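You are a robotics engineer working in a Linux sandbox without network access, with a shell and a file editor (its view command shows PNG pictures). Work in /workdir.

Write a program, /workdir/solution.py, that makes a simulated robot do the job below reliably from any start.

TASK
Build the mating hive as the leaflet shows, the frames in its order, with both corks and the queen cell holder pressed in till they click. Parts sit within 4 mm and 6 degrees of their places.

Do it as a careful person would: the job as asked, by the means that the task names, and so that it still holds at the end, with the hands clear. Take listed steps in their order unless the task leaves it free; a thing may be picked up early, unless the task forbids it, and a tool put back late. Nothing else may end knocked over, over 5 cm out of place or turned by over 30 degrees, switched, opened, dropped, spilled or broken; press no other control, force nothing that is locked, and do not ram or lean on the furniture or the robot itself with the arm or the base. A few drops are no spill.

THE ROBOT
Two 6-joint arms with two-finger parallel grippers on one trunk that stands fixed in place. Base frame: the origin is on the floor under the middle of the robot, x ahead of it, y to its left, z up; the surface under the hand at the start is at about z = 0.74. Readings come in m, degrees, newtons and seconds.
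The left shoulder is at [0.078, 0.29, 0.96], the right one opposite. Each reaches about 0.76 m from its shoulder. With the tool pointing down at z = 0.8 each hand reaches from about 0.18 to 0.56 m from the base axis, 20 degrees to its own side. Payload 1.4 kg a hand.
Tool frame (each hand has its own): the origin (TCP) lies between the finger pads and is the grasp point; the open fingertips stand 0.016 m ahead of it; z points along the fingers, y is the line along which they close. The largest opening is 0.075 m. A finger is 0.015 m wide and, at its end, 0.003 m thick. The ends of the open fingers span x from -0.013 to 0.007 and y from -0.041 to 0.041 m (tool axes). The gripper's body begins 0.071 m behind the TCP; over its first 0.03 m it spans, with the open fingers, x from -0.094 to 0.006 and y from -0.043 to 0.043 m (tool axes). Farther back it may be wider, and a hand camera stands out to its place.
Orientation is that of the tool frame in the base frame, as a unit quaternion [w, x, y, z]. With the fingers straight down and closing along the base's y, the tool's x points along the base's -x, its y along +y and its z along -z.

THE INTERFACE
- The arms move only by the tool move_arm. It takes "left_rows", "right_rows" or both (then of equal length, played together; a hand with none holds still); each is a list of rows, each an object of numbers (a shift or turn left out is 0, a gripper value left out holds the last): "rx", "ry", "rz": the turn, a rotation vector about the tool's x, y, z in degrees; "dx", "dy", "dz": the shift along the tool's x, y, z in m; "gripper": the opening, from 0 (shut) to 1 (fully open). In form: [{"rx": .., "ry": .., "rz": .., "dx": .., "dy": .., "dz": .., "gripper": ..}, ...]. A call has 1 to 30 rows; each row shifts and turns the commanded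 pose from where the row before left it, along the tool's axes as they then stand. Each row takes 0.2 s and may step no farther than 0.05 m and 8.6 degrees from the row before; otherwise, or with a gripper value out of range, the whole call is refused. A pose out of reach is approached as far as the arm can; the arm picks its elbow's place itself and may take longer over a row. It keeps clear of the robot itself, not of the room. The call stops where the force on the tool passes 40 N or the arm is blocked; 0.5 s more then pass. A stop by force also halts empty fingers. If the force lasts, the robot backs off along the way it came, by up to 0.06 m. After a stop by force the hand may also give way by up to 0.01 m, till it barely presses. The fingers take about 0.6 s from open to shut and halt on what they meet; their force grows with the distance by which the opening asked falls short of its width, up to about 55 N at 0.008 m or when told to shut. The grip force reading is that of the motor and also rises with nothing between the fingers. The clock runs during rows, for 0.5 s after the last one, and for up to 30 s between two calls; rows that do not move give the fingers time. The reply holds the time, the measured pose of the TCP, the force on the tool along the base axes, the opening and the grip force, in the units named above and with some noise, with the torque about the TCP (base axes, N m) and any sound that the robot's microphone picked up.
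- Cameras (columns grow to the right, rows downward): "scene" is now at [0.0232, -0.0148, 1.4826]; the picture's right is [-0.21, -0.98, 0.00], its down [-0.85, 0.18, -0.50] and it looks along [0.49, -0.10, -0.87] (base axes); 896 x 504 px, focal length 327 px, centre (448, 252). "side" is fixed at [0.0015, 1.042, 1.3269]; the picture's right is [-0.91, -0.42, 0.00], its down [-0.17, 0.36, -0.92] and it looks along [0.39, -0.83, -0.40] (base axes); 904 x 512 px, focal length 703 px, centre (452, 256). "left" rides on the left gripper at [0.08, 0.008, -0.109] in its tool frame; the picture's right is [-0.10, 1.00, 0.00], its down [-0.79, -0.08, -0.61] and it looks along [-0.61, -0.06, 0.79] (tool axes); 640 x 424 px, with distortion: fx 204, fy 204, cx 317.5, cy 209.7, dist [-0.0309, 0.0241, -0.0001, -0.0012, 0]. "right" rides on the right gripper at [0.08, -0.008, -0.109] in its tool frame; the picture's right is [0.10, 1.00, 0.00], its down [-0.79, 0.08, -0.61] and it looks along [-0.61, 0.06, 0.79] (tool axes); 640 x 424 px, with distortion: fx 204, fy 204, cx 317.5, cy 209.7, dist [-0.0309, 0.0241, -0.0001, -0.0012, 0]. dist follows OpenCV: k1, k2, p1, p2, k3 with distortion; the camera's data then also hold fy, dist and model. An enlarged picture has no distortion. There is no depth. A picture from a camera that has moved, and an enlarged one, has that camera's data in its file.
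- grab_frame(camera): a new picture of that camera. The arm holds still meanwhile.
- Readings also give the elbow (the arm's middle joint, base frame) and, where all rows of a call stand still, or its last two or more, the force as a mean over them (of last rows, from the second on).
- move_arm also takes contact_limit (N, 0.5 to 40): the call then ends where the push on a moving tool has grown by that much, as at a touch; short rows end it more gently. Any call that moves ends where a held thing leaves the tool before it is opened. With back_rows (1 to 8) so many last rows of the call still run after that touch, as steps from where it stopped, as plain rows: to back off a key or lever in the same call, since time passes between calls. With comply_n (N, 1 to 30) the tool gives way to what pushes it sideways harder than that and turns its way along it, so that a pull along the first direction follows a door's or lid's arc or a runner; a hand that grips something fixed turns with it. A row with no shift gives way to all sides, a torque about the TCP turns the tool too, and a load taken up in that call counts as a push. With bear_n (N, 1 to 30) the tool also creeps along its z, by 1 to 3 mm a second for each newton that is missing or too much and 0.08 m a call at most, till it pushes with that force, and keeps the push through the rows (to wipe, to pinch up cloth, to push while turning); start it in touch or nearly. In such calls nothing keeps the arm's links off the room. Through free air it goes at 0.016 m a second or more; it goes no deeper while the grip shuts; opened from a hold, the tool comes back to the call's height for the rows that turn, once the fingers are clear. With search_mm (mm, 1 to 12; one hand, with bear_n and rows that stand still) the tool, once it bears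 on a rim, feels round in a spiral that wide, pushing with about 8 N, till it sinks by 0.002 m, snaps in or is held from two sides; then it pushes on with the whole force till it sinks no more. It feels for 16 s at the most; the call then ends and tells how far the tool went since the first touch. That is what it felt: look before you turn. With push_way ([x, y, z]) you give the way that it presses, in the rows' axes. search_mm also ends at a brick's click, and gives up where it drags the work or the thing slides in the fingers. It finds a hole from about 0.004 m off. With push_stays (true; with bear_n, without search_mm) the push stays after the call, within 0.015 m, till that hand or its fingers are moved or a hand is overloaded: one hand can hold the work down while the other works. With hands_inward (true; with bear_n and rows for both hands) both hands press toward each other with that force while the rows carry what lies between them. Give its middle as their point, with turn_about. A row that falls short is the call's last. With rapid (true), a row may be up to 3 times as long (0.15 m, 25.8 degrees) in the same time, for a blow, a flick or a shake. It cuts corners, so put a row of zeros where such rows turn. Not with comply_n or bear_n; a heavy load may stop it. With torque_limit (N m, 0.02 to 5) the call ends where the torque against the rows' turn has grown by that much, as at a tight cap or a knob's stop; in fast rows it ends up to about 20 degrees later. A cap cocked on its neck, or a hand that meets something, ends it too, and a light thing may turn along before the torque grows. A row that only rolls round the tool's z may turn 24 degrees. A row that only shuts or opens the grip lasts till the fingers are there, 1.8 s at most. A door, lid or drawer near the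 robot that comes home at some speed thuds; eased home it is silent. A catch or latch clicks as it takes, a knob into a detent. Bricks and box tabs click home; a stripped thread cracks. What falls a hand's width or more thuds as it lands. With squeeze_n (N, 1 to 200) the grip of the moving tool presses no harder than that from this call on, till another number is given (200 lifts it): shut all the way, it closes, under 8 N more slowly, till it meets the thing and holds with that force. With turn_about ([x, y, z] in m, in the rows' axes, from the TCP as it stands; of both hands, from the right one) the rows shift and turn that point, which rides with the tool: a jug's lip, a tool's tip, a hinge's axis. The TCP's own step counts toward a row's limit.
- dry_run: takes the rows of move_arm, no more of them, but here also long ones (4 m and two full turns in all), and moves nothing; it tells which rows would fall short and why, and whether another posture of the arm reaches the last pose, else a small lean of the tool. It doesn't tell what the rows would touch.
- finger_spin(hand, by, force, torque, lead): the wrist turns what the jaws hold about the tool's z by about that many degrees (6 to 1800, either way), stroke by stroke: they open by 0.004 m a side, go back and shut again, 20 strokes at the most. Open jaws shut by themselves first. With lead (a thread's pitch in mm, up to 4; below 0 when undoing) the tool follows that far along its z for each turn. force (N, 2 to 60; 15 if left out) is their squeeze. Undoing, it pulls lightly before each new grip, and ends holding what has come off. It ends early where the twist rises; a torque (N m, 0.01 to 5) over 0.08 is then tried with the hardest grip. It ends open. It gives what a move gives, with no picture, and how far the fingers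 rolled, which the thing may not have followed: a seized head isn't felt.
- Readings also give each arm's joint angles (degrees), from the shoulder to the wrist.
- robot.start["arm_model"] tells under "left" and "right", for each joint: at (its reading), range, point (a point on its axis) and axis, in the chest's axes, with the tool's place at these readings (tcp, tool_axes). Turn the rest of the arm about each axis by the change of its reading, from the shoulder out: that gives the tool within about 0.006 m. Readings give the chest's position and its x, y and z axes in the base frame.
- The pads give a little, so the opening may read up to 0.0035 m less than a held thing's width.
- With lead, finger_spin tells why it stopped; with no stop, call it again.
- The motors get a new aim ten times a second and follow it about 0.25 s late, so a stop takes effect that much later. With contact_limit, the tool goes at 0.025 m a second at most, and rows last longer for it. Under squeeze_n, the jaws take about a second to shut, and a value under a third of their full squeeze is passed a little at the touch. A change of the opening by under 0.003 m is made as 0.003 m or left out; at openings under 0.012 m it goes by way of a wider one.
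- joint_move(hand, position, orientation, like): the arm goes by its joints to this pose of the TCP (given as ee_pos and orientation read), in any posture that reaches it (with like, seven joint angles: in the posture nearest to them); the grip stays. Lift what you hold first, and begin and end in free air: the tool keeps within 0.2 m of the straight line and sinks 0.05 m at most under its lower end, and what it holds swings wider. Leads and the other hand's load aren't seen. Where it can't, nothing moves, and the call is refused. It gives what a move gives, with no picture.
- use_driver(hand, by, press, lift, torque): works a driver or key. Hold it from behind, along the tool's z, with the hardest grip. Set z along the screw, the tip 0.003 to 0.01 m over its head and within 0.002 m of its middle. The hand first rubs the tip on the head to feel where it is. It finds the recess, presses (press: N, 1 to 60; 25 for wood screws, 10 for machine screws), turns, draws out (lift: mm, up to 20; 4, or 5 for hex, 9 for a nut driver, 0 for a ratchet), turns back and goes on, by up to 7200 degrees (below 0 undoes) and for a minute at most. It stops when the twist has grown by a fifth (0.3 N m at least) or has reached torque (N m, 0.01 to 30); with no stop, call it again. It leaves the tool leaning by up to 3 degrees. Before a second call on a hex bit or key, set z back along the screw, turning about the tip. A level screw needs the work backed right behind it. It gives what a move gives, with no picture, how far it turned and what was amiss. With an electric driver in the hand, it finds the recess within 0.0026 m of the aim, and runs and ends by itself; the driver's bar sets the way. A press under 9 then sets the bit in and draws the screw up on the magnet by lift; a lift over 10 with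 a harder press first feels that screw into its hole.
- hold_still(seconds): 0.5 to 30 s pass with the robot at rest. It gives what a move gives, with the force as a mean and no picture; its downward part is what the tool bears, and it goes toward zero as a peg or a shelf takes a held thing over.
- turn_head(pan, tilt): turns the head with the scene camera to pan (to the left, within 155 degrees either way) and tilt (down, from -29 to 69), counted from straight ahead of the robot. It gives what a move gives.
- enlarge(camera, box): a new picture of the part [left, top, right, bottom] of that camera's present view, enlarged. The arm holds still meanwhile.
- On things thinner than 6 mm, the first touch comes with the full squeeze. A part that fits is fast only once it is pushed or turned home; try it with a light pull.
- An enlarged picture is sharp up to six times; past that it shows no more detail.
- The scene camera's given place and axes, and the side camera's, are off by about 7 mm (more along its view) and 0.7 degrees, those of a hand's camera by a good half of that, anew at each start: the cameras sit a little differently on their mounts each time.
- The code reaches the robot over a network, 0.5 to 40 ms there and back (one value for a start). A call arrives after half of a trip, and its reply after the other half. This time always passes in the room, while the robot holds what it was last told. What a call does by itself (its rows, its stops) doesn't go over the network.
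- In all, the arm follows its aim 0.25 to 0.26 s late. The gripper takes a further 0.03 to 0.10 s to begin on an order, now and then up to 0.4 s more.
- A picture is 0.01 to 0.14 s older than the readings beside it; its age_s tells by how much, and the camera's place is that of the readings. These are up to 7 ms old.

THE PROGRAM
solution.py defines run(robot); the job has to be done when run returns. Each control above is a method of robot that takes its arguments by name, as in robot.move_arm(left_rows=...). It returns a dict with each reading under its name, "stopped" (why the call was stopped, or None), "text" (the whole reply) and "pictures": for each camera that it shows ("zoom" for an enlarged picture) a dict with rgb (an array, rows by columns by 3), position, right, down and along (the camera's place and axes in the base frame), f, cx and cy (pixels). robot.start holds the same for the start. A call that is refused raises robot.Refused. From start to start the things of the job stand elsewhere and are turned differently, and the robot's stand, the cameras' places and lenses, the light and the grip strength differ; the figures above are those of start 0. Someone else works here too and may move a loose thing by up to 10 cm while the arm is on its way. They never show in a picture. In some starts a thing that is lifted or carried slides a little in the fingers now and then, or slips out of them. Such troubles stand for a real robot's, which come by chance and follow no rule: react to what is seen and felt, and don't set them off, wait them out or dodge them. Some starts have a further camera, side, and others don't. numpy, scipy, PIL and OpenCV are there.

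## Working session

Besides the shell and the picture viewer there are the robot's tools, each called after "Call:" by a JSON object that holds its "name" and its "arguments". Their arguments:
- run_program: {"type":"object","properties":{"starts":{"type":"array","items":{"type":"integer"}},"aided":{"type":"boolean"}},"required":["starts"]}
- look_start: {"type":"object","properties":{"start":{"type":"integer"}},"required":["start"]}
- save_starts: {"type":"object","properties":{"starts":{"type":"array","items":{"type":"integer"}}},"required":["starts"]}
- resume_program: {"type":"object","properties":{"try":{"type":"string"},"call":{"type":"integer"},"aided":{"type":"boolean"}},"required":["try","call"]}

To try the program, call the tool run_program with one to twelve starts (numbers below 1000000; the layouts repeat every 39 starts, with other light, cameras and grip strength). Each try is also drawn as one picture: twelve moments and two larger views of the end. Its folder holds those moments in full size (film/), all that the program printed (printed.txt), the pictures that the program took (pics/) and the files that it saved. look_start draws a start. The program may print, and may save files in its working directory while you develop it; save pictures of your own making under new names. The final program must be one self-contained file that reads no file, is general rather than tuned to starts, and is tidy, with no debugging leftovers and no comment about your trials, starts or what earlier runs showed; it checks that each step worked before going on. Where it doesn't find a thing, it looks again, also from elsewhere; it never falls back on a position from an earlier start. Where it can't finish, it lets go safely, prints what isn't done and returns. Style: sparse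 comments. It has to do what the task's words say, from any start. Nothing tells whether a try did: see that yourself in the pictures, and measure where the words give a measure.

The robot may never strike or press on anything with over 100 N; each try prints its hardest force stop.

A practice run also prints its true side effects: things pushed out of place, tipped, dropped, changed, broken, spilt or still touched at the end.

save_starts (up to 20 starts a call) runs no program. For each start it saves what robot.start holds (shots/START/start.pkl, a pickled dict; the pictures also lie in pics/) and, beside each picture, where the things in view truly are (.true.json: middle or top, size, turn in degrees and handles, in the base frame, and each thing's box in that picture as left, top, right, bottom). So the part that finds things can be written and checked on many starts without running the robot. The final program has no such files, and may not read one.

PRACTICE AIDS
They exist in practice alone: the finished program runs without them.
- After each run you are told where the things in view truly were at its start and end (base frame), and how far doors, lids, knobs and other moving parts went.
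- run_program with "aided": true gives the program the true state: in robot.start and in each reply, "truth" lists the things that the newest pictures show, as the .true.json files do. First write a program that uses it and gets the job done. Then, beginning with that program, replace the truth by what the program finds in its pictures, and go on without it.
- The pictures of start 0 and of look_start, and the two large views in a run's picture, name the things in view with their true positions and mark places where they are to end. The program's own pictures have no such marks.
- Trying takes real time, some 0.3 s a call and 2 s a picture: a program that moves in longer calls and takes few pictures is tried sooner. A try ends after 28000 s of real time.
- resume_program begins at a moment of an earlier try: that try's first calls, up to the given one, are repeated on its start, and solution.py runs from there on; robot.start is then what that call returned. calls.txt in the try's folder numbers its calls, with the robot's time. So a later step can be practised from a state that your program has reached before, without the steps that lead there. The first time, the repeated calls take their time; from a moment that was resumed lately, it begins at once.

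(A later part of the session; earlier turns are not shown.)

```bash
cd /workdir; cat lg.sh; W=170 ./lg.sh 023_start103 | grep -n -i -E "roof|snag|step" | tail -70
```

```text
#!/bin/bash
# lg.sh run [from to] : summary, or details between call numbers
if [ -z "$2" ]; then grep -E 'STEP|SNAG|DEBUGERR|REVIEW|INSERTED|STOPPED|TEXT|SKIPPED|END|NOTE|BEAR|FAILED|Error' runs/$1/log.txt | sed -E 's/np.float64//g; s/([0-9]\.[0-9]{4})[0-9]+/\1/g; s/array//g' | cut -c1-${W:-170}
else awk -v a=$2 -v b=$3 '$1>=a && $1<=b' runs/$1/log.txt | sed -E 's/ +/ /g; s/\[ /[/g; s/ \]/]/g; s/-0\. /0 /g; s/-0\.\]/0]/g; s/\. / /g; s/ [0-9.]+s$//' | cut -c1-${W:-170}; fi
18: 248 STEP 5 entrance slide real 841s clock 548
22: 316 STEP 6 feeder real 1186s clock 720
24: 328 SNAG stopped in row 5 (right hand): the held thing left the tool; the commanded pose is now the measured one ['step', 'advance', 'pick', 'glide', 'play']
28: 367 STEP 7 honey frame real 1362s clock 821
30: 376 SNAG stopped in row 5 (right hand): the held thing left the tool; the commanded pose is now the measured one ['step', 'advance', 'pick', 'glide', 'play']
34: 414 STEP 8 dark frame real 1503s clock 911
36: 437 STEP 9 dark frame real 1580s clock 957
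38: 466 STEP 10 dark frame real 1690s clock 1023
41: 517 STEP 11 honey frame real 1846s clock 1142
43: 544 STEP 12 wax frame real 1933s clock 1199
46: 592 STEP 13 dummy real 2089s clock 1321
48: 619 STEP 14 crown board real 2188s clock 1381
50: 646 STEP 15 cork real 2289s clock 1443
56: 687 STEP 16 cork real 2429s clock 1528
60: 719 STEP 17 holder real 2547s clock 1599
65: 789 STEP 18 roof real 2767s clock 1762
67: 806 SNAG stopped in row 6 (right hand): the held thing left the tool; the commanded pose is now the measured one ['insert', 'reach', 'go', 'follow', 'play']
69: 817 REVIEW missing [] [('roof', ([ 501.8, -649.5,  776.1])), ('leaflet', ([ 742.4, -276.3,  875.5]))]
70: 817 NOTE scan  ['roof']
71: 820 NOTE search [('roof', ([ 507.2, -726.4,  779.2]), ([-0.,  0.,  1.]), np.True_)] missing []
72: 869 SNAG the roof does not sit at its place ['run', 'step', 'advance', 'insert', 'confirm']
73: 880 NOTE search [('roof', ([ 587.3, -391.2,  776.4]), ([0. , 0.1, 1. ]), np.False_)] missing []
74: 880 REVIEW missing [] [('leaflet', ([1003.5,  161.7,  875.5])), ('roof', ([ 587.3, -391.2,  776.4]))]
75: 880 NOTE scan  ['roof']
76: 883 NOTE search [] missing ['roof']
77: 887 NOTE search [] missing ['roof']
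78: 889 NOTE search [] missing ['roof']
79: 892 NOTE search [('roof', ([ 741.2, -335.9,  774.8]), ([ 0., -0.,  1.]), np.False_)] missing []
80: 894 NOTE search [] missing ['roof']
81: 896 NOTE search [] missing ['roof']
82: 901 NOTE search [('roof', ([133.7, 186.6, 772.2]), ([0.1, 0. , 1. ]), np.True_)] missing []
83: 901 NOTE shove roof   [133.7 186.6 772.2]
85: 901 SNAG no way to get at the roof ['_run_code', '<module>', 'run', 'step', 'advance']
86: 912 NOTE search [] missing ['roof']
87: 912 REVIEW missing ['roof'] [('leaflet', ([ 744.2, -275.7,  875.5]))]
88: 912 NOTE scan  ['roof']
89: 916 NOTE search [] missing ['roof']
90: 923 NOTE search [('roof', ([136.8, 286.5, 767.1]), ([-0. , -0.1,  1. ]), np.False_)] missing []
91: 925 NOTE search [] missing ['roof']
92: 928 NOTE search [('roof', ([ 143.1, -342.4,  773. ]), ([0.1, 0. , 1. ]), np.True_)] missing []
93: 928 NOTE shove roof   [ 143.1 -342.4  773. ]
95: 928 SNAG no way to get at the roof ['_run_code', '<module>', 'run', 'step', 'advance']
96: 939 NOTE search [] missing ['roof']
97: 939 REVIEW missing ['roof'] [('leaflet', ([ 740.2, -273.8,  875.5]))]
98: 939 NOTE scan  ['roof']
99: 943 NOTE search [('roof', ([ 142.1, -213.1,  790.3]), ([ 0.1, -0. ,  1. ]), np.True_)] missing []
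100: 943 NOTE shove roof   [ 142.1 -213.1  790.3]
102: 943 SNAG no way to get at the roof ['_run_code', '<module>', 'run', 'step', 'advance']
103: 955 NOTE search [] missing ['roof']
104: 955 REVIEW missing ['roof'] [('leaflet', ([ 741.9, -275.7,  875.5]))]
105: 955 NOTE scan  ['roof']
106: 959 NOTE search [('roof', ([139.6, 290.4, 775.1]), ([-0.1,  0. ,  1. ]), np.False_)] missing []
107: 965 NOTE search [('roof', ([146.5, 153.3, 787.4]), ([ 0.1, -0. ,  1. ]), np.True_)] missing []
108: 965 NOTE shove roof   [146.5 153.3 787.4]
110: 965 SNAG no way to get at the roof ['_run_code', '<module>', 'run', 'step', 'advance']
111: 976 NOTE search [] missing ['roof']
112: 976 REVIEW missing ['roof'] []
113: 976 NOTE scan  ['roof']
114: 980 NOTE search [('roof', ([138.5, -61.5, 762.3]), ([0.1, 0.1, 1. ]), np.False_)] missing []
116: 985 SNAG stopped in row 23 (right hand): the force on the tool passed its limit at 45 N (the readings are from after the stop); the commanded pose is now the measured on
117: 997 NOTE search [] missing ['roof']
118: 997 REVIEW missing ['roof'] []
119: 997 NOTE scan  ['roof']
120:1000 NOTE search [('roof', ([139.2, -48.2, 770.1]), ([-0.1,  0.1,  1. ]), np.False_)] missing []
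121:1005 NOTE search [('roof', ([ 144.2, -237.7,  779.9]), ([-0., -0.,  1.]), np.True_)] missing []
122:1005 NOTE shove roof   [ 144.2 -237.7  779.9]
124:1005 SNAG no way to get at the roof ['_run_code', '<module>', 'run', 'step', 'advance']
125:1005 SNAG no way to get at the roof ['_run_module_as_main', '_run_code', '<module>', 'run']
126:1005 SKIPPED roof no way to get at the roof
128:1007 END real 3629s [('hive', ([ 493.3, -253.7,  803.9])), ('roof', ([ 144.2, -237.7,  779.9]))]
```

```bash
cd /workdir; cat src/f_world.py
```

```text
# ---------------------------------------------------------------- the job and the things on the table

FRAME_ORDER = ['feeder', 'honey frame', 'dark frame', 'dark frame', 'dark frame', 'honey frame', 'wax frame', 'dummy']
BAR_PAINT = {'feeder': 'green', 'honey frame': 'yellow', 'dark frame': 'red', 'wax frame': 'white', 'dummy': 'blue'}
ENTRANCE, VENT, CROWN = at(125, 0, 24) @ turn(Z, 90), at(-125, 0, 24) @ turn(Z, -90), at(0, 0, 116)

# The leaflet's steps: each part and its place in the hive, whose x points to the landing board.
STEPS = ([('side wall', at(0, 57, 24)), ('side wall', at(0, -57, 24)), ('vent wall', VENT), ('entrance wall', ENTRANCE),
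          ('vent slide', VENT @ at(0, -7.2, 0)), ('entrance slide', ENTRANCE @ at(0, -7.2, 0))]
         + [(name, at(28 * k - 98, 0, 36) @ turn(Z, 90)) for k, name in enumerate(FRAME_ORDER)]
         + [('crown board', CROWN), ('cork', CROWN @ at(-84, 0, 0.2)), ('cork', CROWN @ at(84, 0, 0.2)),
            ('holder', CROWN @ at(0, 0, 6)), ('roof', at(0, 0, 118))])

# How far above its place a part is clear of what guides it (mm), and the turns that leave it the same.
DEPTH = {'side wall': 104, 'vent wall': 104, 'entrance wall': 104, 'vent slide': 36, 'entrance slide': 36, 'crown board': 12,
         'cork': 6, 'holder': 23, 'roof': 25, **dict.fromkeys(BAR_PAINT, 80), 'feeder': 92}
GATE = {'holder': 6, 'roof': 10, **dict.fromkeys(BAR_PAINT, 12)}
BOARDS = ('side wall', 'vent wall', 'entrance wall', *BAR_PAINT)
PRESSED, ROUND = ('cork', 'holder'), ('cork', 'holder', 'crown board')
PARENT = {'vent slide': 'vent wall', 'entrance slide': 'entrance wall', 'cork': 'crown board', 'holder': 'crown board'}
TURNS = {'side wall': 2, 'crown board': 2, 'roof': 2, 'cork': 12, 'holder': 12, **dict.fromkeys(BAR_PAINT, 2)}


def alike(name, T):
    n = TURNS.get(name, 1)
    return [T @ turn(Z, 360 * k / n) for k in range(n)]


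def landings(name, T):
    """The poses in which a part may be let go at its place. The roof may be set on one eave first, where the arm is too short."""
    tilts = [at(0, 68 * s, 10) @ turn(X, -s * a) @ at(0, -68 * s, -10) for a in (3, 6, 9) for s in BOTH if name == 'roof']
    return [S @ tilt for S in alike(name, T) for tilt in [np.eye(4)] + tilts]


def way_in(name):
    return [Z * (DEPTH[name] + 8) * s * MM for s in ((0.5, 1) if DEPTH[name] > 30 else (1,))]


def way_out(thing):
    lift = 84 if thing.base and thing.base.name == 'rack' else 30
    return way_in(thing.name) if thing.base and thing.base.name == 'hive' else [Z * lift * MM]


def astray(part, T):
    """How far a part is from a place (mm). A frame sits either well or far too high, and a roof that is down can't be far aside."""
    return np.abs(part.off(T) * ((1, 1, 0.6) if part.name in BAR_PAINT else (0.45, 0.45, 0.9) if part.name == 'roof' else 1)).max()


def slack(thing):
    """The ways in which a thing may be off from where it is thought to be."""
    if thing.base is not None:
        play = {'stand': ((2.5, 0.6, 0.1), (1.2, 0.1, 0.4)), 'rack': ((1.5, 2, 0.2), (1.5, 0.1, 1))}
        loose = ((2, 2, 3), (2.5, 1, 0.5)) if thing.name == 'roof' else ((0.6, 0.6, 2), (0.4, 0.4, 0.3))
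        return leeway(*play.get(thing.base.name, ((0.6, 0.6, 0.2), (0.4, 0.4, 0.3)) if thing.home else loose), thing.T)
    if thing.name not in DEPTH:
        return leeway((2.5, 2.5, 0.2), (0.03, 0.03, 0.7))
    level = thing.T[2, 2] > 0.999 and thing.sure
    return leeway((3, 3, 0.3), (0.2, 0.2, 1.5)) if level else leeway((3, 3, 1.5), (4, 4, 4))


RACK_SLOTS = [at(0, 36 * k - 126, 12) for k in range(8)]
STAND_SLOTS = [('side wall', at(0, 50, 8)), ('side wall', at(0, 98, 8)), ('entrance wall', at(62, 0, 8)), ('vent wall', at(-62, 0, 8))]
ANY_FRAME = frame_shape('any', [block(102, 15, (68, 80), 'any'), block(88, 14, (0, 68), 'comb')])
TOP_BAR = {name: frame_shape(paint, [block(102, 20 if name == 'feeder' else 15, (68, 80), paint)]) for name, paint in BAR_PAINT.items()}
WALL = Shape([block((0, 1000), (-300, 0), (1690, 1700), 'black')])
PLATFORM = Shape([block((-150, 164), 910, (800, 857), 'grey')])

FLAT = [Y, -Y]
SLIDE_RESTS = [(0, 1, .4), (0, 1, -.1), -Y, X, -X, (.8, .6, .2), (-.8, .6, .2)]
RESTS = {'entrance slide': SLIDE_RESTS, 'vent slide': SLIDE_RESTS, 'holder': [X], 'cork': [Z, X]}


def rests(name, fallen=False):
    """The ways in which a thing may lie on the table."""
    ups = RESTS.get(name, [Z])
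    if fallen and name in BOARDS:
        ups = [Z] + FLAT
    if fallen and name == 'holder':
        ups = ups + [-Z]
    return [[Thing(name, SHAPES[name], lying(SHAPES[name], up))] for up in ups]


def filled(name, content):
    return [[Thing(name, SHAPES[name], np.eye(4))] + [Thing(n, SHAPES.get(n, ANY_FRAME), T) for n, T in content]]


def upright(T, z=None):
    return pose((T[0, 3], T[1, 3], T[2, 3] if z is None else z), turn(Z, yaw_of(T)))


def grounded(view, T):
    """The pose moved along the line of sight till it stands on the table."""
    eye = view.T[:3, 3]
    return pose(eye + (T[:3, 3] - eye) * (TABLE_Z - eye[2]) / (T[2, 3] - eye[2]), upright(T))


class World:
    """What is known of the things on the table."""

    def __init__(self):
        self.things, self.site, self.due, self.platform = [], None, STEPS[0], Thing('platform', PLATFORM, np.eye(4))
        self.level, self.table = np.eye(4), np.zeros((0, 2))

    def __getitem__(self, name):
        return next((t for t in self.things if t.name == name), None)

    def known(self, but=()):
        return [t for t in self.things if t.T is not None and t not in but]

    def place(self, local):
        """Where a place in the hive will be once the hive stands at its site."""
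        return (self['hive'].T if self.site is None else self.site) @ local

    def room(self, but=(), step=None):
        """The room as it is, or as it will be when the step with that part's name begins."""
        things = self.known(but)
        if step is not None:
            done = list(itertools.takewhile(lambda s: s[0] != step, STEPS))
            done.append(('hive', np.eye(4)))
            things = [t for t in things if t.name not in dict(done)] + [Thing(n, SHAPES[n], self.place(T)) for n, T in done]
        edge = min([-0.7] + [t.corners[:, 1].min() for t in self.known()]) - 0.02

        # Where a part hangs down, the table has ended.
        brinks = [max(low, key=lambda p: p[0]) for t in self.known() if t.sure and len(low := t.corners[t.corners[:, 2] < TABLE_Z - 0.009])]
        return Room(things + [Thing('wall', WALL, pose(Y * edge))], self.platform.T, brinks)

    def top(self):
        """The sides of the part of the table that has been seen, bare or with things on it."""
        self.table = np.vstack([self.table] + [t.corners[:, :2] for t in self.known() if t.centre[2] < 0.82 and t.sure])
        hull = ConvexHull(self.table)
        self.table = self.table[hull.vertices]
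        return hull.equations

    def on_top(self):
        """A test of whether places are on the table, or as good as."""
        top = self.top()
        return lambda x: anywhere(x) & np.all(x[:, :2] @ top[:, :2].T + top[:, 2] < 0.06, 1)

    def family(self, thing):
        base = thing.base or thing
        return [base] + [t for t in self.known() if t.base is base]

    def add(self, things):
        for t in things[1:]:
            t.base = things[0]
        things[0].stood = things[0].T
        self.things += things

    def survey(self, view):
        """Finds the big things in a picture of the whole table and levels the camera by them."""
        colours, self.things = Colours(view, [self.platform]), self.known([self['leaflet']])
        for groups, least in ((rests('roof'), 0.6), (rests('crown board'), 0.6), (rests('hive'), 0.6), (filled('stand', STAND_SLOTS), 0.65),
                              (filled('rack', [('', T) for T in RACK_SLOTS]), 0.5)):
            if self[groups[0][0].name] is None:
                merit, things = find(colours, groups, self.known() + [self.platform], good=least + 0.4)
                if merit > least:
                    self.add(self.read_rack(colours, things[0]) if things[0].name == 'rack' else things)
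            colours.cover(self.known())
        bases = [t for t in self.known() if t.base is None]
        for base in bases:
            self.move(base, grounded(view, base.T))
        for wide, slack in ((True, 3), (False, 3), (False, 2)):
            unknowns = [Unknown([view], view.T[:3, 3], leeway((0, 0, 7), (0.5, 0.5, 0)))]
            unknowns += [Unknown(self.family(b), b.centre, leeway((slack, slack, 0), (0, 0, 0.5))) for b in bases]
            fit([view], self.known(), [self.platform], unknowns, 120, wide)
        for base in bases:
            base.stood = base.T
        self.level = inv(view.told) @ view.T
        self.add([Thing('leaflet', SHAPES['leaflet'], find_leaflet(colours))])
        colours.cover([self['leaflet']])
        fit([view], [self.platform], self.known(), [Unknown([self.platform], PLATFORM.high * (1, 0, 1), leeway((6.5, 0, 0), (0, 0, 0.7)))])
        if abs(self.platform.T[0, 3]) > 0.014:
            self.platform.T = np.eye(4)
        grid = np.stack(np.meshgrid(np.arange(0.16, 0.8, 0.005), np.arange(-0.76, 0.5, 0.005), [TABLE_Z]), -1)[:, :, 0]
        wood = ndimage.median_filter((colours.like(0) * colours.open).ravel()[colours.index(grid)], 5) > 0.25
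        ours = np.all(grid[..., :2] @ self.top()[:, :2].T + self.top()[:, 2] < 0, -1)
        table = ndimage.binary_propagation(ours, mask=ours | ndimage.binary_opening(wood | ours, np.ones((7, 7))))
        self.table = np.vstack([self.table, grid[ndimage.binary_erosion(table, np.ones((3, 3)), 4), :2]])

    def review(self, view):
        """Checks the known things against a new picture of the whole table, and finds again what has moved."""
        def fits(kin, ways):
            before = [t.T for t in kin]
            shares = fit([view], kin, self.known(kin) + [self.platform], [Unknown(kin, kin[0].centre, ways)], 200, tries=2)
            good = merit_of(shares) > 0.55 or sum(n for _, n in shares.values()) < 20 and kin[0].sure
            if not good or gap(before[0], kin[0].T)[0] < 3 * MM:
                for t, T in zip(kin, before):
                    t.T = T
            return good

        things = self.known([self['leaflet']])
        fit([view], things, [self.platform], [Unknown([view], view.T[:3, 3], leeway(2, 0.15))], 120)
        self['leaflet'].T = find_leaflet(Colours(view, things + [self.platform]))
        for base in [t for t in things if t.base is None]:
            kin = self.family(base)
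            if not fits(kin, leeway((4, 4, 0), (0, 0, 2))):
                if base.name in DEPTH:
                    self.things.remove(base)
                else:
                    self.trace(view, base, [self.platform])
        for part in [t for t in self.known() if t.base is not None and not t.sure]:
            part.sure = fits([part], leeway((2, 1, 1), (1, 1, 1), part.T))
            if not part.sure:
                self.things.remove(part)
        part = Thing(self.due[0], SHAPES[self.due[0]], self['hive'].T @ self.due[1])
        part.sure = False
        if part.name in self.missing() and fits([part], leeway((1, 1, 2), 1, part.T)):
            part.base, part.sure = self['hive'], True
            self.things.append(part)
        self.search(view, fallen=True)

    def trace(self, view, base, hiders):
        """Looks for a thing, with all that it holds, near where it was."""
        kin = self.family(base)
        origin, hiders = inv(upright(base.T, TABLE_Z)), self.known(kin) + hiders
        merit, found = find(Colours(view, hiders), [[Thing(t.name, t.shape, origin @ t.T) for t in kin]], hiders, around(base.centre, 0.15))
        if merit > 0.6:
            self.move(base, grounded(view, found[0].T))
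            base.stood = base.T if gap(base.T, base.stood)[0] > 0.052 else base.stood
        return merit > 0.6

    def move(self, base, T):
        M = T @ np.linalg.inv(base.T)
        for t in self.family(base):
            t.T = M @ t.T

    @staticmethod
    def read_rack(colours, rack):
        """Tells the frames in the rack by the paint of their top bars, and which slots are empty."""
        like = np.zeros((len(RACK_SLOTS), len(FRAME_ORDER)))
        for k, slot in enumerate(RACK_SLOTS):
            bar = colours.index(carry(rack.T @ slot, [(x * MM, 0, 0.08) for x in range(-48, 49, 2)]))
            like[k] = [np.percentile(colours.like(PAINTS.index(BAR_PAINT[name])).ravel()[bar], 70) for name in FRAME_ORDER]
        things = [rack]
        for k, n in zip(*linear_sum_assignment(-np.log(like + 0.003))):
            frame = Thing(FRAME_ORDER[n], SHAPES[FRAME_ORDER[n]], rack.T @ RACK_SLOTS[k])
            bar = Thing('bar', TOP_BAR[frame.name], frame.T)
            if merit_of(fit([colours.view], [bar], [rack], [Unknown([bar], bar.centre, leeway((1.5, 1.5, 0), (0, 0, 1)))], 200)) > 0.25:
                things.append(frame)
        return things

    def missing(self):
        names = [name for name, _ in STEPS] + ['tray']
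        for t in self.known():
            if t.name in names:
                names.remove(t.name)
        return names

    def search(self, view, hiders=(), fallen=False, least=0.5):
        """Looks in a picture for the loose parts that aren't known yet, and takes the plainest first."""
        hiders = [self.platform] + list(hiders)
        colours = Colours(view, self.known() + hiders)
        found = {}
        while self.missing():
            for name in self.missing():
                if name not in found:
                    lean = 10 if 'slide' in name else 0.5 if name == 'tray' else 4 if name in PRESSED or fallen else 0.5
                    found[name] = find(colours, rests(name, fallen), self.known() + hiders, self.on_top() if name in PRESSED else anywhere, lean)
            merit, things = found.pop(max(self.missing(), key=lambda n: found[n][0]))
            if merit < least:
                break
            thing = things[0]
            thing.sure, thing.T = merit > 0.72, Room(self.known()).settled(thing, view.T[:3, 3])
            self.add(things)
            colours.cover(things)
            found = {n: f for n, f in found.items() if f[1] is None
                     or np.linalg.norm(f[1][0].centre - thing.centre) > thing.shape.radius + f[1][0].shape.radius}

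    def nooks(self, eye):
        """Spots on the table where a part may lie, those that can't be seen from eye first."""
        spots = np.array(list(itertools.product(np.arange(0.15, 0.76, 0.016), np.arange(-0.8, 0.5, 0.016), [TABLE_Z + 0.008])))
        room = self.room([t for t in self.known() if not t.sure])
        spots = spots[self.on_top()(spots) & room.over(spots[:, None], 1)]
        return spots, np.where(room.shows(eye, spots + 0.006 * unit(eye - spots.mean(0)) * (-1, -1, 0)), 0.02, 1)
```

```bash
cd /workdir; cat src/h_plan.py
```

```text
# ---------------------------------------------------------------- grips and plans

def round_spots(z, width):
    return [((0, 0, z), (np.cos(a), np.sin(a), 0), width, 8, 0) for a in np.arange(6) * np.pi / 6]


def frame_spots(body):
    return ([((x, 0, z), Y, body, 4.5, abs(x) / 60 + (z - 74) / 6) for x in range(-42, 43, 14) for z in (74, 77.5)]
            + [((56 * s, 0, 74), axis, width, 4.5, 2.5) for s in BOTH for axis, width in ((Y, 10), (Z, 12))])


def end_spots(*across):
    return ([((x, 0, 82), Y, 10, 7, abs(x) / 40) for x in (-32, -16, 0, 16, 32)]
            + [((37 * s, 0, z), Y, 10, 7, 1) for s in BOTH for z in (12, 50)] + [((0, -11.5, z), X, 48, 5, 2) for z in (18, 30)]
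            + [((x * s, 0, z), X, width, 7, 2) for s in BOTH for x, z, width in across])


SLIDE_SPOTS = ([((0, -11, 54), X, 13.8, 6, 0), ((0, -11, 54), Z, 16, 6, 0.3), ((0, 0, 31), Z, 62, 5, 1.5), ((0, 0, 58), X, 36, 7, 1.3)]
               + [((0, 0, z), X, 36, 7, 0.8) for z in (12, 26, 40, 54)]
               + [((x, 0, z), Y, 3, 7, 0.3) for x, z in ((0, 9), (9, 12), (-9, 12), (10, 30), (-10, 30))])

# Where a part can be pinched: the point, the line of closing, the width, the room left beside each finger and a cost.
SPOTS = {
    'side wall': ([((28 * k, 0, 83), Y, 10, 7, abs(k) * 0.5) for k in range(-3, 4)]
                  + [((28 * k, 0, z), X, 16.4, 3.3, 1.5 + abs(k) * 0.4 + (z - 85) / 3) for k in range(-3, 4) for z in (85, 86.5, 88)]
                  + [((103 * s, 0, 50), Y, 10, 7, 2) for s in BOTH] + [((x, 0, 11), Y, 10, 7, 1) for x in (-50, 0, 50)]),
    'entrance wall': end_spots((30.25, 4, 34.5)), 'vent wall': end_spots((29.25, 27, 36.5)),
    'entrance slide': SLIDE_SPOTS, 'vent slide': SLIDE_SPOTS, 'feeder': frame_spots(20),
    **dict.fromkeys(('honey frame', 'dark frame', 'wax frame', 'dummy'), frame_spots(15)),
    'crown board': [((42 * s, 0, 22), (np.cos(a), np.sin(a), 0), 18, 8, 2 * np.sin(a) ** 2) for s in BOTH for a in np.arange(6) * np.pi / 6],
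    'cork': round_spots(14, 24) + [((0, 0, 10.4), Z, 20.8, 8, 1)], 'holder': round_spots(8.5, 21.6),
    'roof': [((x, 0, 62), Y, 20, 9, abs(x) / 30) for x in range(-60, 61, 20)],
}
# Where a thing can be pinched only to drag it.
HANDLES = {'roof': [((x * s, 0, 62), Y, 20, 9, 0) for x in (100, 135) for s in BOTH],
           'hive': [((123 * s, 55 * t, z), X, 26, 9, z / 30) for s in BOTH for t in BOTH for z in (65, 90, 114)],
           'rack': [((57 * s, 36 * k, 75), X, 10, 7, 0) for s in BOTH for k in (-3.9, -3, -1, 1, 3, 3.9)],
           'stand': [((70 * s, y, 22), Y, 23.6, 7, 0) for s in BOTH for y in (50, 98)],
           'tray': [((x, 0, 22), Y, width, 7, 0) for x, width in ((-92.5, 44), (40.5, 18), (94.5, 18))]}
WEIGHT = {'side wall': 1.0, 'entrance wall': 0.5, 'vent wall': 0.5, 'crown board': 0.9, 'roof': 2.0, **dict.fromkeys(BAR_PAINT, 0.4)}
SMALL = ('entrance slide', 'vent slide', 'cork', 'holder')
FITTINGS = ('rack', 'stand', 'tray')
STAND_OFF = 35


class Holds:
    """Ways to hold a part: tool poses in its frame, widths, openings that clear it, costs, and the poses before the fingers shut."""

    def __init__(self, G, width, opening, cost, A=None):
        self.G, self.width, self.opening, self.cost = np.asarray(G), np.asarray(width), np.asarray(opening), np.asarray(cost, float)
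        self.A = self.G if A is None else np.asarray(A)

    def __len__(self):
        return len(self.cost)

    def __getitem__(self, i):
        return Holds(self.G[i], self.width[i], self.opening[i], self.cost[i], self.A[i])

    def askew(self):
        return Holds(self.A, self.width, self.opening, self.cost)

    def plus(self, cost):
        """Those that stay possible with an added cost, the cheapest first."""
        total = self.cost + cost
        return Holds(self.G, self.width, self.opening, total, self.A)[np.argsort(total)[:np.isfinite(total).sum()]]


def squared(name, G, hold):
    """The tool's pose G in a part's frame, once the fingers have centred the part and turned it square to them."""
    y = unit(G[:3, 1] * (1, 1, 0)) if name in ROUND and abs(hold.G[2, 1]) < 0.5 else hold.G[:3, 1]
    return tool_pose(G[:3, 3] + y * ((hold.G[:3, 3] - G[:3, 3]) @ y), G[:3, 2] - y * (G[:3, 2] @ y), y)


def pinch(point, axis):
    return tool_pose(np.array(point) * MM, -Z if axis[2] == 0 else Y, np.array(axis))


@functools.cache
def grips(name, dragging=False):
    shape, rows = SHAPES[name], []
    for point, axis, width, room, cost in SPOTS.get(name, []) + HANDLES.get(name, []) * dragging:
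        first = pinch(point, axis)
        manners = [(4, room, 0), (8.5, room, 0.4), (12, room, 0.7)] + [(13.5, 3.5, 2)] * (name in SMALL)
        for flip, angle, (depth, room, fine) in itertools.product((0, 180), range(0, 360, 15), manners):
            rows.append((first @ turn(Y, angle) @ turn(Z, flip) @ at(0, 0, -depth), width * MM, (width + 2 * room) * MM, cost + fine))
    holds = Holds(*zip(*rows))
    pts = np.hstack([FINE.at(holds.G, holds.width + 3 * MM), FINE.at(holds.G, holds.opening), FINE.at(holds.G @ at(0, 0, -15), holds.opening)])
    near = np.all((pts > shape.low - MM) & (pts < shape.high + MM), -1)
    hit = np.zeros(near.shape, bool)
    hit[near] = np.min([s.depth(pts[near]) for s in shape.hard], 0) < 0.9 * MM
    return holds[~hit.any(1)]


@functools.cache
def rough_grips(name, count=16000):
    """The grips, and others that are askew to the part, so that it turns as the fingers shut."""
    rng, pts, true = np.random.default_rng(0), SHAPES[name].pts, grips(name)
    rows = list(zip(true.G, true.width, true.opening, true.cost, true.G))
    if name not in SMALL:
        for (G, width, opening, cost, _), lean in itertools.product(list(rows), (-7, -3.5, 3.5, 7)):
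            rows.append((G, width, opening + 2 * MM, cost + abs(lean) / 3, G @ at(0, 0, 4) @ turn(X, lean) @ at(0, 0, -4)))
    for k in rng.integers(len(SPOTS[name]), size=count * (name in SMALL)):
        point, axis, width, _, cost = SPOTS[name][k]
        angle, twist, lean, depth = rng.uniform((0, -45, -25, 4), (360, 45, 25, 13))
        G = pinch(point, axis) @ turn(Y, angle) @ turn(Z, twist + 180 * rng.integers(2)) @ turn(X, lean) @ at(0, 0, -depth)
        x, y, z = carry(inv(G), pts).T / MM
        within, deeper = [(z < end) & (x < 8) & (x > z - end - 7) for end in (18, 22)]
        y, wider, skew = y[within], y[deeper], np.hypot(twist, lean)
        if len(y) and np.ptp(y) < min(width + 3 + 0.6 * skew, 63) and not (name == 'holder' and pts[within, 2].min() < -9 * MM):
            G = G @ at(0, (y.min() + y.max()) / 2)
            cost += 1 + (skew / 22) ** 2 + depth / 10 + (np.ptp(wider) - np.ptp(y)) / 4
            rows.append((G, width * MM, min(np.ptp(y) + 13, 75) * MM, cost, G))
    return Holds(*zip(*rows))


@functools.cache
def pushes(name):
    """Poses of the shut fingers with their tips on the top of a part."""
    return Holds(*zip(*[(pose(Z * SHAPES[name].high[2], turn(Z, yaw) @ turn(Y, 180 + lean)) @ at(0, 0, -16), 0, 0, abs(lean) / 5)
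                        for yaw in range(0, 360, 15) for lean in (-30, -20, -10, 0, 10, 20, 30)]))


@functools.cache
def outline(name):
    return dots(SHAPES[name], 12, 0)[0]


@functools.cache
def stations():
    """Poses in mid air at which a part may pass from hand to hand."""
    rng = np.random.default_rng(0)
    n = 3000
    S = np.tile(np.eye(4), (n, 1, 1))
    lean = Rotation.from_rotvec(rng.standard_normal((n, 3)) * rng.choice([0.15, 0.5, 2], (n, 1)))
    S[:, :3, :3] = (lean * Rotation.from_rotvec(np.outer(rng.uniform(0, 2 * np.pi, n), Z))).as_matrix()
    S[:, :3, 3] = rng.uniform((0.28, -0.12, 0.92), (0.48, 0.12, 1.08), (n, 3))
    return S


class Plan:
    """The next thing to do with a part: the hold to take on it, and then where to bring it."""

    def __init__(self, cost=np.inf, chain=None, hold=None, kind=None, S=None, taker=None, take=None, end=None):
        self.cost, self.chain, self.hold, self.kind, self.S, self.taker, self.take = cost, chain, hold, kind, S, taker, take
        self.end, self.then = end, None


def cheapest(plans):
    return min(plans, key=lambda p: p.cost, default=Plan())


def some_of(holds, count):
    """A mixed choice of the better holds."""
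    return holds[np.argsort(holds.cost + RNG.uniform(0, 2, len(holds)))[:count]]


class Planner:
    """Finds a way to bring a part to one of its places, directly, from hand to hand or by way of the table."""

    def __init__(self, chains, room, name, places, way_in, top):
        self.chains, self.room, self.name, self.places, self.way_in, self.top = chains, room, name, np.array(places), way_in, top

    def strain(self, chain, holds, S, way, care=1):
        """The joints along a way and at the stand-off, and the cost of reach and weight, for pairs of holds and poses."""
        T = S @ holds.G
        Ts = np.stack([T, T @ at(0, 0, -STAND_OFF / 2), T @ at(0, 0, -STAND_OFF)] + [pose(d) @ T for d in way], 1)
        q, room = chain.solve(Ts)
        q, room = q.reshape(len(T), -1, 6), room.reshape(len(T), -1).min(1)
        lever = (S[:, :3, :3] @ (SHAPES[self.name].centre - holds.G[:, :3, 3])[..., None])[..., 0]
        twist = np.abs(np.sum(np.cross(lever, Z) * T[:, :3, 1], 1)) * WEIGHT.get(self.name, 0)
        cost = care * (16 - room).clip(0) ** 2 / 48 + twist / 0.03 + 1.2 * (1 + T[:, 2, 2])
        for G in chain.mishaps[self.name]:
            cost += 0.3 + 1.5 * np.exp(-np.sum(((holds.G - G)[:, :3] / (0.6, 0.6, 0.6, 0.025)) ** 2, (1, 2)))
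        return q, np.where((room > 3) & (np.abs(q - q[:, :1]).max((1, 2)) < 60), cost, np.inf)

    def rate(self, chain, holds, poses, way, care=1):
        """The cost of each hold (rows) on the part at each pose (columns)."""
        i, j = np.indices((len(holds), len(poses))).reshape(2, -1)
        if not len(i):
            return np.zeros((len(holds), len(poses)))
        q, cost = self.strain(chain, holds[i], poses[j], way, care)
        for grade, fine in ((0, np.inf), (1, 1.0)):
            left = np.flatnonzero(np.isfinite(cost))
            for k in range(q.shape[1]):
                good = self.room.clear(chain, q[left, k], (holds.opening if k < 3 else holds.width)[i[left]], grade)
                cost[left[~good]] += fine
                left = left[good]
        left = np.flatnonzero(np.isfinite(cost))
        T = poses[j[left]] @ holds.G[i[left]]
        eyes = eyes_of(T @ at(0, 0, -STAND_OFF))
        cost[left] += (2.0 + 2 * (self.name in SMALL)) * ~self.room.shows(eyes, T[:, :3, 3]) + 8.0 * (eyes[:, 2] < T[:, 2, 3] + 0.01)
        return cost.reshape(len(holds), -1)

    def placing(self, chain, holds):
        care = 5 if self.name in PRESSED else 1
        return self.rate(chain, holds, self.places, self.way_in, care) + 24 * np.linalg.norm(self.places[:, 2, :2], axis=1)

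    def direct(self, chain, holds):
        if not len(holds):
            return Plan()
        cost = holds.cost[:, None] + self.placing(chain, holds)
        i, j = np.unravel_index(cost.argmin(), cost.shape)
        return Plan(cost[i, j], chain, holds[i], 'place', self.places[j])

    def hand_over(self, giver, gives, taker, takes, enough=5):
        marks = np.array([(0, 0, 5), (-44, 0, -100), (-44, 0, -140), (75, 0, -120), (-45, 0, -50)]) * MM, np.array([7, 48, 34, 24, 26]) * MM
        gives, takes = some_of(gives, 500), some_of(takes, 800)
        i, j = np.nonzero(apart(placed(gives.G, marks[0])[:, None], marks[1], placed(takes.G, marks[0])[None], marks[1]) > 0)
        plans = []
        for k in np.argsort(gives.cost[i] + takes.cost[j])[:1500]:
            give, take = gives[i[k]], takes[j[k]]
            for hull, share in ((COARSE, 0.15), (FINE, 0.3)):
                a, b = [hull.at([h.G, h.G @ at(0, 0, -22)], h.opening).reshape(-1, 3) for h in (give, take)]
                spare = apart(a, np.tile(share * hull.size, 2), b, np.tile(share * hull.size, 2)) / MM
                if spare < 2:
                    break
            else:
                plans.append(self.meet(giver, give, taker, take))
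                plans[-1].cost += max(0, 10 - spare) / 4
                if sum(np.isfinite(p.cost) for p in plans) >= enough or len(plans) > 10 * enough:
                    break
        return cheapest(plans)

    def meet(self, giver, give, taker, take):
        S = stations() @ pose(-SHAPES[self.name].centre)
        qs, cost = [], 4 + give.cost + take.cost + (1 - S[:, 2, 2]) * WEIGHT.get(self.name, 0)
        for chain, hold in ((giver, give), (taker, take)):
            q, c = self.strain(chain, hold[None], S, ())
            qs.append(q)
            cost = cost + 0.5 * c
        k = np.argsort(cost)[:30]
        k = k[np.isfinite(cost[k])]
        for chain, hold, q in zip((giver, taker), (give, take), qs):
            k = k[self.room.clear(chain, q[k, 0], hold.opening, 3, carry(inv(hold.G), outline(self.name)))]
            k = k[self.room.clear(chain, q[k, 2], hold.opening, 3)]
        if len(k):
            (a, ra), (b, rb) = balls(giver, qs[0][k, 0], give.opening), balls(taker, qs[1][k, 0], take.opening)
            k = k[np.minimum(apart(a[:, :13], ra[:13], b, rb), apart(a, ra, b[:, :13], rb[:13])) > 0.03]
        return Plan(cost[k[0]], giver, give, 'hand over', S[k[0]], taker, take) if len(k) else Plan()

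    def by_table(self, starts, ends, rest, later=None):
        """A spot to set the part down at, from which it is easily taken with one of the end holds, also in a later room."""
        taker, up = later or self, [0.03 * Z]
        S = np.array([pose((*RNG.uniform((0.245, -0.55), (0.55, 0.45)), TABLE_Z), turn(Z, RNG.uniform(0, 360))) @ rest for _ in range(5000)])
        for some in (outline(self.name)[::10], outline(self.name)):
            pts = placed(S, some)
            S = S[self.room.bare(pts) & taker.room.bare(pts) & np.all(pts[..., :2] @ self.top[:, :2].T + self.top[:, 2] < 0, (1, 2))]
        S = S[np.argsort(np.abs(S[:, 1, 3] + 0.05) + RNG.uniform(0, 0.5, len(S)))[:400]]
        ends = {c: h[COARSE.at(rest @ h.G, h.opening)[..., 2].min(1) > MM] for c, h in ends.items()}
        starts, ends = [{c: some_of(h, n) for c, h in some.items()} for some, n in ((starts, 30), (ends, 250 if later else 40))]
        before = {c: h.cost[:, None] + self.rate(c, h, S, up) for c, h in starts.items()}
        usable = np.flatnonzero(np.any([np.isfinite(cost).any(0) for cost in before.values()], 0))[:120]
        ease = np.zeros((2, len(S)))
        ease[:, usable] = [np.exp(-h.cost[:, None] - taker.rate(c, h, S[usable], up)).sum(0) for c, h in ends.items()]
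        after = -np.log(ease + 0.01).sum(0) if later else 1 - np.log(ease.sum(0) + 1e-99)
        after[ease.sum(0) == 0] = np.inf
        plans = []
        for chain, cost in before.items():
            if cost.size:
                i, j = np.unravel_index((cost + after).argmin(), cost.shape)
                plans.append(Plan(5 + 2 * ('wall' in self.name) + cost[i, j] + after[j], chain, starts[chain][i], 'set down', S[j]))
        return cheapest(plans)

    def aside(self, starts, T, later):
        """A plan to set the part down, as it lies at T, where it is easy to take."""
        rest = lying(SHAPES[self.name], T[2, :3])
        ends = later.ends() if self.name in PRESSED else dict.fromkeys(self.chains, grips(self.name))
        return self.by_table(starts, {c: h[h.G[:, :3, 2] @ rest[2, :3] < -0.4] for c, h in ends.items()}, rest, later)

    def ends(self):
        every = grips(self.name)
        return {c: every.plus(self.placing(c, every).min(1)) for c in self.chains}

    def picks(self, T, way_out, every=None):
        every = every or grips(self.name)
        return {c: every.plus(self.rate(c, every.askew(), T[None], way_out)[:, 0]) for c in self.chains}

    def hardship(self, poses, holds=None):
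        """How hard the part is to take at each pose, with any hold or with those listed by arm; beyond reach it keeps rising."""
        if holds is None:
            every = grips(self.name, True)
            every = every[every.G[:, :3, 2] @ poses[0, 2, :3] < -0.3]
            holds = dict.fromkeys(self.chains, every[np.random.default_rng(0).permutation(len(every))[:250]])
        holds = {c: h for c, h in holds.items() if len(h)}
        spare = np.max([[c.solve(S @ h.G)[1].max() for S in poses] for c, h in holds.items()], 0)
        far = 120 * (np.min([np.linalg.norm(poses[:, :3, 3] - arm_base(c.hand), axis=1) for c in holds], 0) - 0.55).clip(0)
        cost = 30 - spare.clip(max=15) / 4
        best = np.argsort(cost + far, kind='stable')[:120]
        for c, h in holds.items():
            cost[best] = np.minimum(cost[best], (h.cost[:, None] + self.rate(c, h, poses[best], [0.03 * Z])).min(0))
        return cost + far

    def plan(self, starts, detours=0):
        """The best plan that begins with one of these holds, listed by arm. Each detour so far counts against another."""
        best = cheapest(self.direct(c, h[:150]) for c, h in starts.items())
        least = min((h.cost[0] for h in starts.values() if len(h)), default=np.inf)
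        best.cost -= 5 * detours
        if best.cost <= least + 5:
            return best
        every, ends = grips(self.name), self.ends()
        other = dict(zip(self.chains, self.chains[::-1]))
        plans = [best]
        if 'slide' not in self.name:
            plans += [self.by_table(starts, ends, group[0].T) for group in rests(self.name)]
        if self.name not in PRESSED + ('roof',) and (self.name != 'crown board' or not np.isfinite(cheapest(plans).cost)):
            plans += [self.hand_over(c, h, other[c], ends[other[c]]) for c, h in starts.items()]
        if self.name != 'roof' and not np.isfinite(cheapest(plans).cost):
            for c, holds in starts.items():
                plans += self.there_and_back(c, holds, other[c], every, ends[c])
        best = cheapest(plans)
        last = best.then or best
        if last.kind == 'hand over':
            last.then = self.direct(last.taker, last.take[None])
        return best

    def there_and_back(self, chain, holds, helper, every, ends):
        plans = []
        order = np.argsort(every.cost + RNG.uniform(0, 1.5, len(every)))
        for k in order[:60 if len(holds) and len(ends) else 0]:
            first = self.hand_over(chain, holds[:40], helper, every[[k]], 1)
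            if np.isfinite(first.cost):
                first.then = self.hand_over(helper, every[[k]], chain, ends[:60], 1)
                first.cost += first.then.cost
                plans += [first] * int(np.isfinite(first.cost))
            if len(plans) > 3:
                break
        return plans


class Slider(Planner):
    """Finds a way to drag or push a thing over the table."""

    def __init__(self, chains, world, thing):
        super().__init__(chains, world.room([thing]), thing.name, [], [], world.top())
        self.thing, self.whole = thing, world.room()

    def moved(self, shifts, angles):
        S = np.tile(self.thing.T, (len(angles), 1, 1))
        R, centre = Rotation.from_rotvec(np.outer(angles, Z)).as_matrix(), self.thing.centre
        S[:, :3, :3], S[:, :3, 3] = R @ S[0, :3, :3], centre + shifts + R @ (S[0, :3, 3] - centre)
        return S

    def risk(self, S):
        """The cost of running the thing into others or near the table's edge."""
        pts = placed(S, outline(self.name))
        height = self.room.height[tuple(self.room.cell(pts).T)].T
        crowded = np.mean((height > 0) - 0.8 * (height > 5000) + (self.room.ahead(pts) < 0.01), 1)
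        over = np.max(S[:, :2, 3] @ self.top[:, :2].T + self.top[:, 2], 1) + 0.3 * self.thing.shape.radius
        return 60 * crowded + 200 * over.clip(0)

    def drag(self, chain, judge, drift):
        holds = some_of(self.picks(self.thing.T, [], rough_grips(self.name, 80000) if self.name in SMALL else grips(self.name, True))[chain], 16)
        if not len(holds):
            return Plan()
        shifts = (RNG.normal(0, 0.035, (900, 3)) * RNG.choice([0.3, 1, 1, 2, 2], (900, 1)) + drift) * (1, 1, 0)
        angles = RNG.normal(0, 1, 900) * RNG.choice([0, 0.06, 0.35], 900)
        S, half = self.moved(shifts, angles), self.moved(shifts / 2, angles / 2)
        cost = holds.cost[:, None] + 0.2 * (self.rate(chain, holds, S, []) + self.rate(chain, holds, half, []))
        total = 0.2 * cost.min(0) + np.maximum(self.risk(S), self.risk(half)) + 10 * np.linalg.norm(shifts, axis=1) + np.abs(angles)
        k = np.flatnonzero(np.isfinite(total))
        total[k] += judge(S[k]) if len(k) else 0
        k = total.argmin()
        hold = holds[cost[:, k].argmin()]
        return Plan(total[k], chain, hold, 'drag', S[k], end=S[k] @ hold.G)

    def push(self, chain, judge, high):
        """A push with the fingertips at some height (mm) over the table."""
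        thing, n = self.thing, 1500
        solid = Room([thing]).height > 10 * high
        soft = cv2.GaussianBlur(solid.astype(np.float32), (0, 0), 2 if self.name in SMALL else 6)
        rim = np.argwhere(~solid & (soft > 0.4))
        rim = rim[np.linalg.norm(rim * MM + Room.LOW - arm_base(chain.hand)[:2], axis=1) < 0.76]
        if not len(rim):
            return Plan()
        rim = RNG.choice(rim, n)
        inward = np.dstack(np.gradient(soft))[tuple(rim.T)] @ (1, 1j)
        inward = np.exp(1j * np.angle(inward))
        touch, way = (rim * MM + Room.LOW) @ (1, 1j), inward * np.exp(1j * RNG.uniform(-0.6, 0.6, n))

        # Plane vectors are complex numbers here. The thing slides and turns under a tip that doesn't slip.
        spread, wanted = 0.8 * thing.shape.radius, RNG.uniform(0.015, 0.13, n)
        shift, angle, travel = np.zeros(n, complex), np.zeros(n), np.zeros(n)
        for _ in range(65):
            lever = 1j * (touch - complex(*thing.centre[:2])) * np.exp(1j * angle) / spread
            force = way - lever * (lever * way.conj()).real / (1 + np.abs(lever) ** 2)
            step = 2 * MM * (travel < wanted) * (np.abs(np.angle(force / inward / np.exp(1j * angle))) < 0.6)
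            shift, angle, travel = shift + force * step, angle + (lever * force.conj()).real / spread * step, travel + step
        shift, touch, inward, way = [np.column_stack([c.real, c.imag, np.zeros(n)]) for c in (shift, touch, inward, way)]
        S = self.moved(shift, angle)
        cost = np.where(travel > 0.01, self.risk(S) + 10 * travel + judge(S), np.inf)
        for k in np.argsort(cost)[:np.isfinite(cost).sum()]:
            for spare in np.array((7,) if self.name in SMALL else (7, 12, 17, 24)) * MM:
                d = way[k] * (travel[k] + spare)
                T = self.poke(chain, touch[k] - spare * way[k] + Z * (TABLE_Z + (high + 1) * MM), d)
                if T is not None:
                    return Plan(cost[k], chain, Holds(inv(thing.T) @ T, 0, 0, 0), 'push', S[k], end=shifted(T, d))
        return Plan()

    def poke(self, chain, tip, d):
        """A pose of the shut fingers with their tip at a point, from which they can travel by d."""
        lean = np.cross(unit(tip - arm_base(chain.hand)), Z) * RNG.uniform(-0.3, 1.1, (250, 1)) + RNG.normal(0, 0.3, (250, 3))
        T = np.tile(np.eye(4), (250, 1, 1))
        T[:, :3, :3] = (Rotation.from_rotvec(lean) * Rotation.from_rotvec(np.outer(RNG.uniform(0, 2 * np.pi, 250), Z))).as_matrix() * (-1, 1, -1)
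        T[:, :3, 3], back = tip - 0.016 * T[:, :3, 2], -0.01 * unit(d)
        for shift, room, grade in ((0 * d, self.whole, 0), (d, self.room, 0), (d / 2, self.room, 0), (back, self.whole, 0), (back + 0.04 * Z, self.whole, 1)):
            q, spare = chain.solve(pose(shift) @ T)
            T = T[spare > 4][room.clear(chain, q[spare > 4], 0, grade)]
            if not len(T):
                return None
        return T[T[:, 2, 2].argmin()]

    def best(self, hardship, gain, drift):
        """The best way that makes the thing less hard to deal with, by gain at least. Drags are sought round a drift."""
        def judge(S):
            hard = hardship(S)
            return np.where(hard < hardship(self.thing.T[None])[0] - gain, hard, np.inf)

        plan = cheapest(self.drag(chain, judge, drift) for chain in self.chains)
        levels = (5,) if self.name in SMALL else (10, 62) if self.name == 'roof' else (10,)
        return plan if np.isfinite(plan.cost) else cheapest(self.push(chain, judge, high) for chain in self.chains for high in levels)
```

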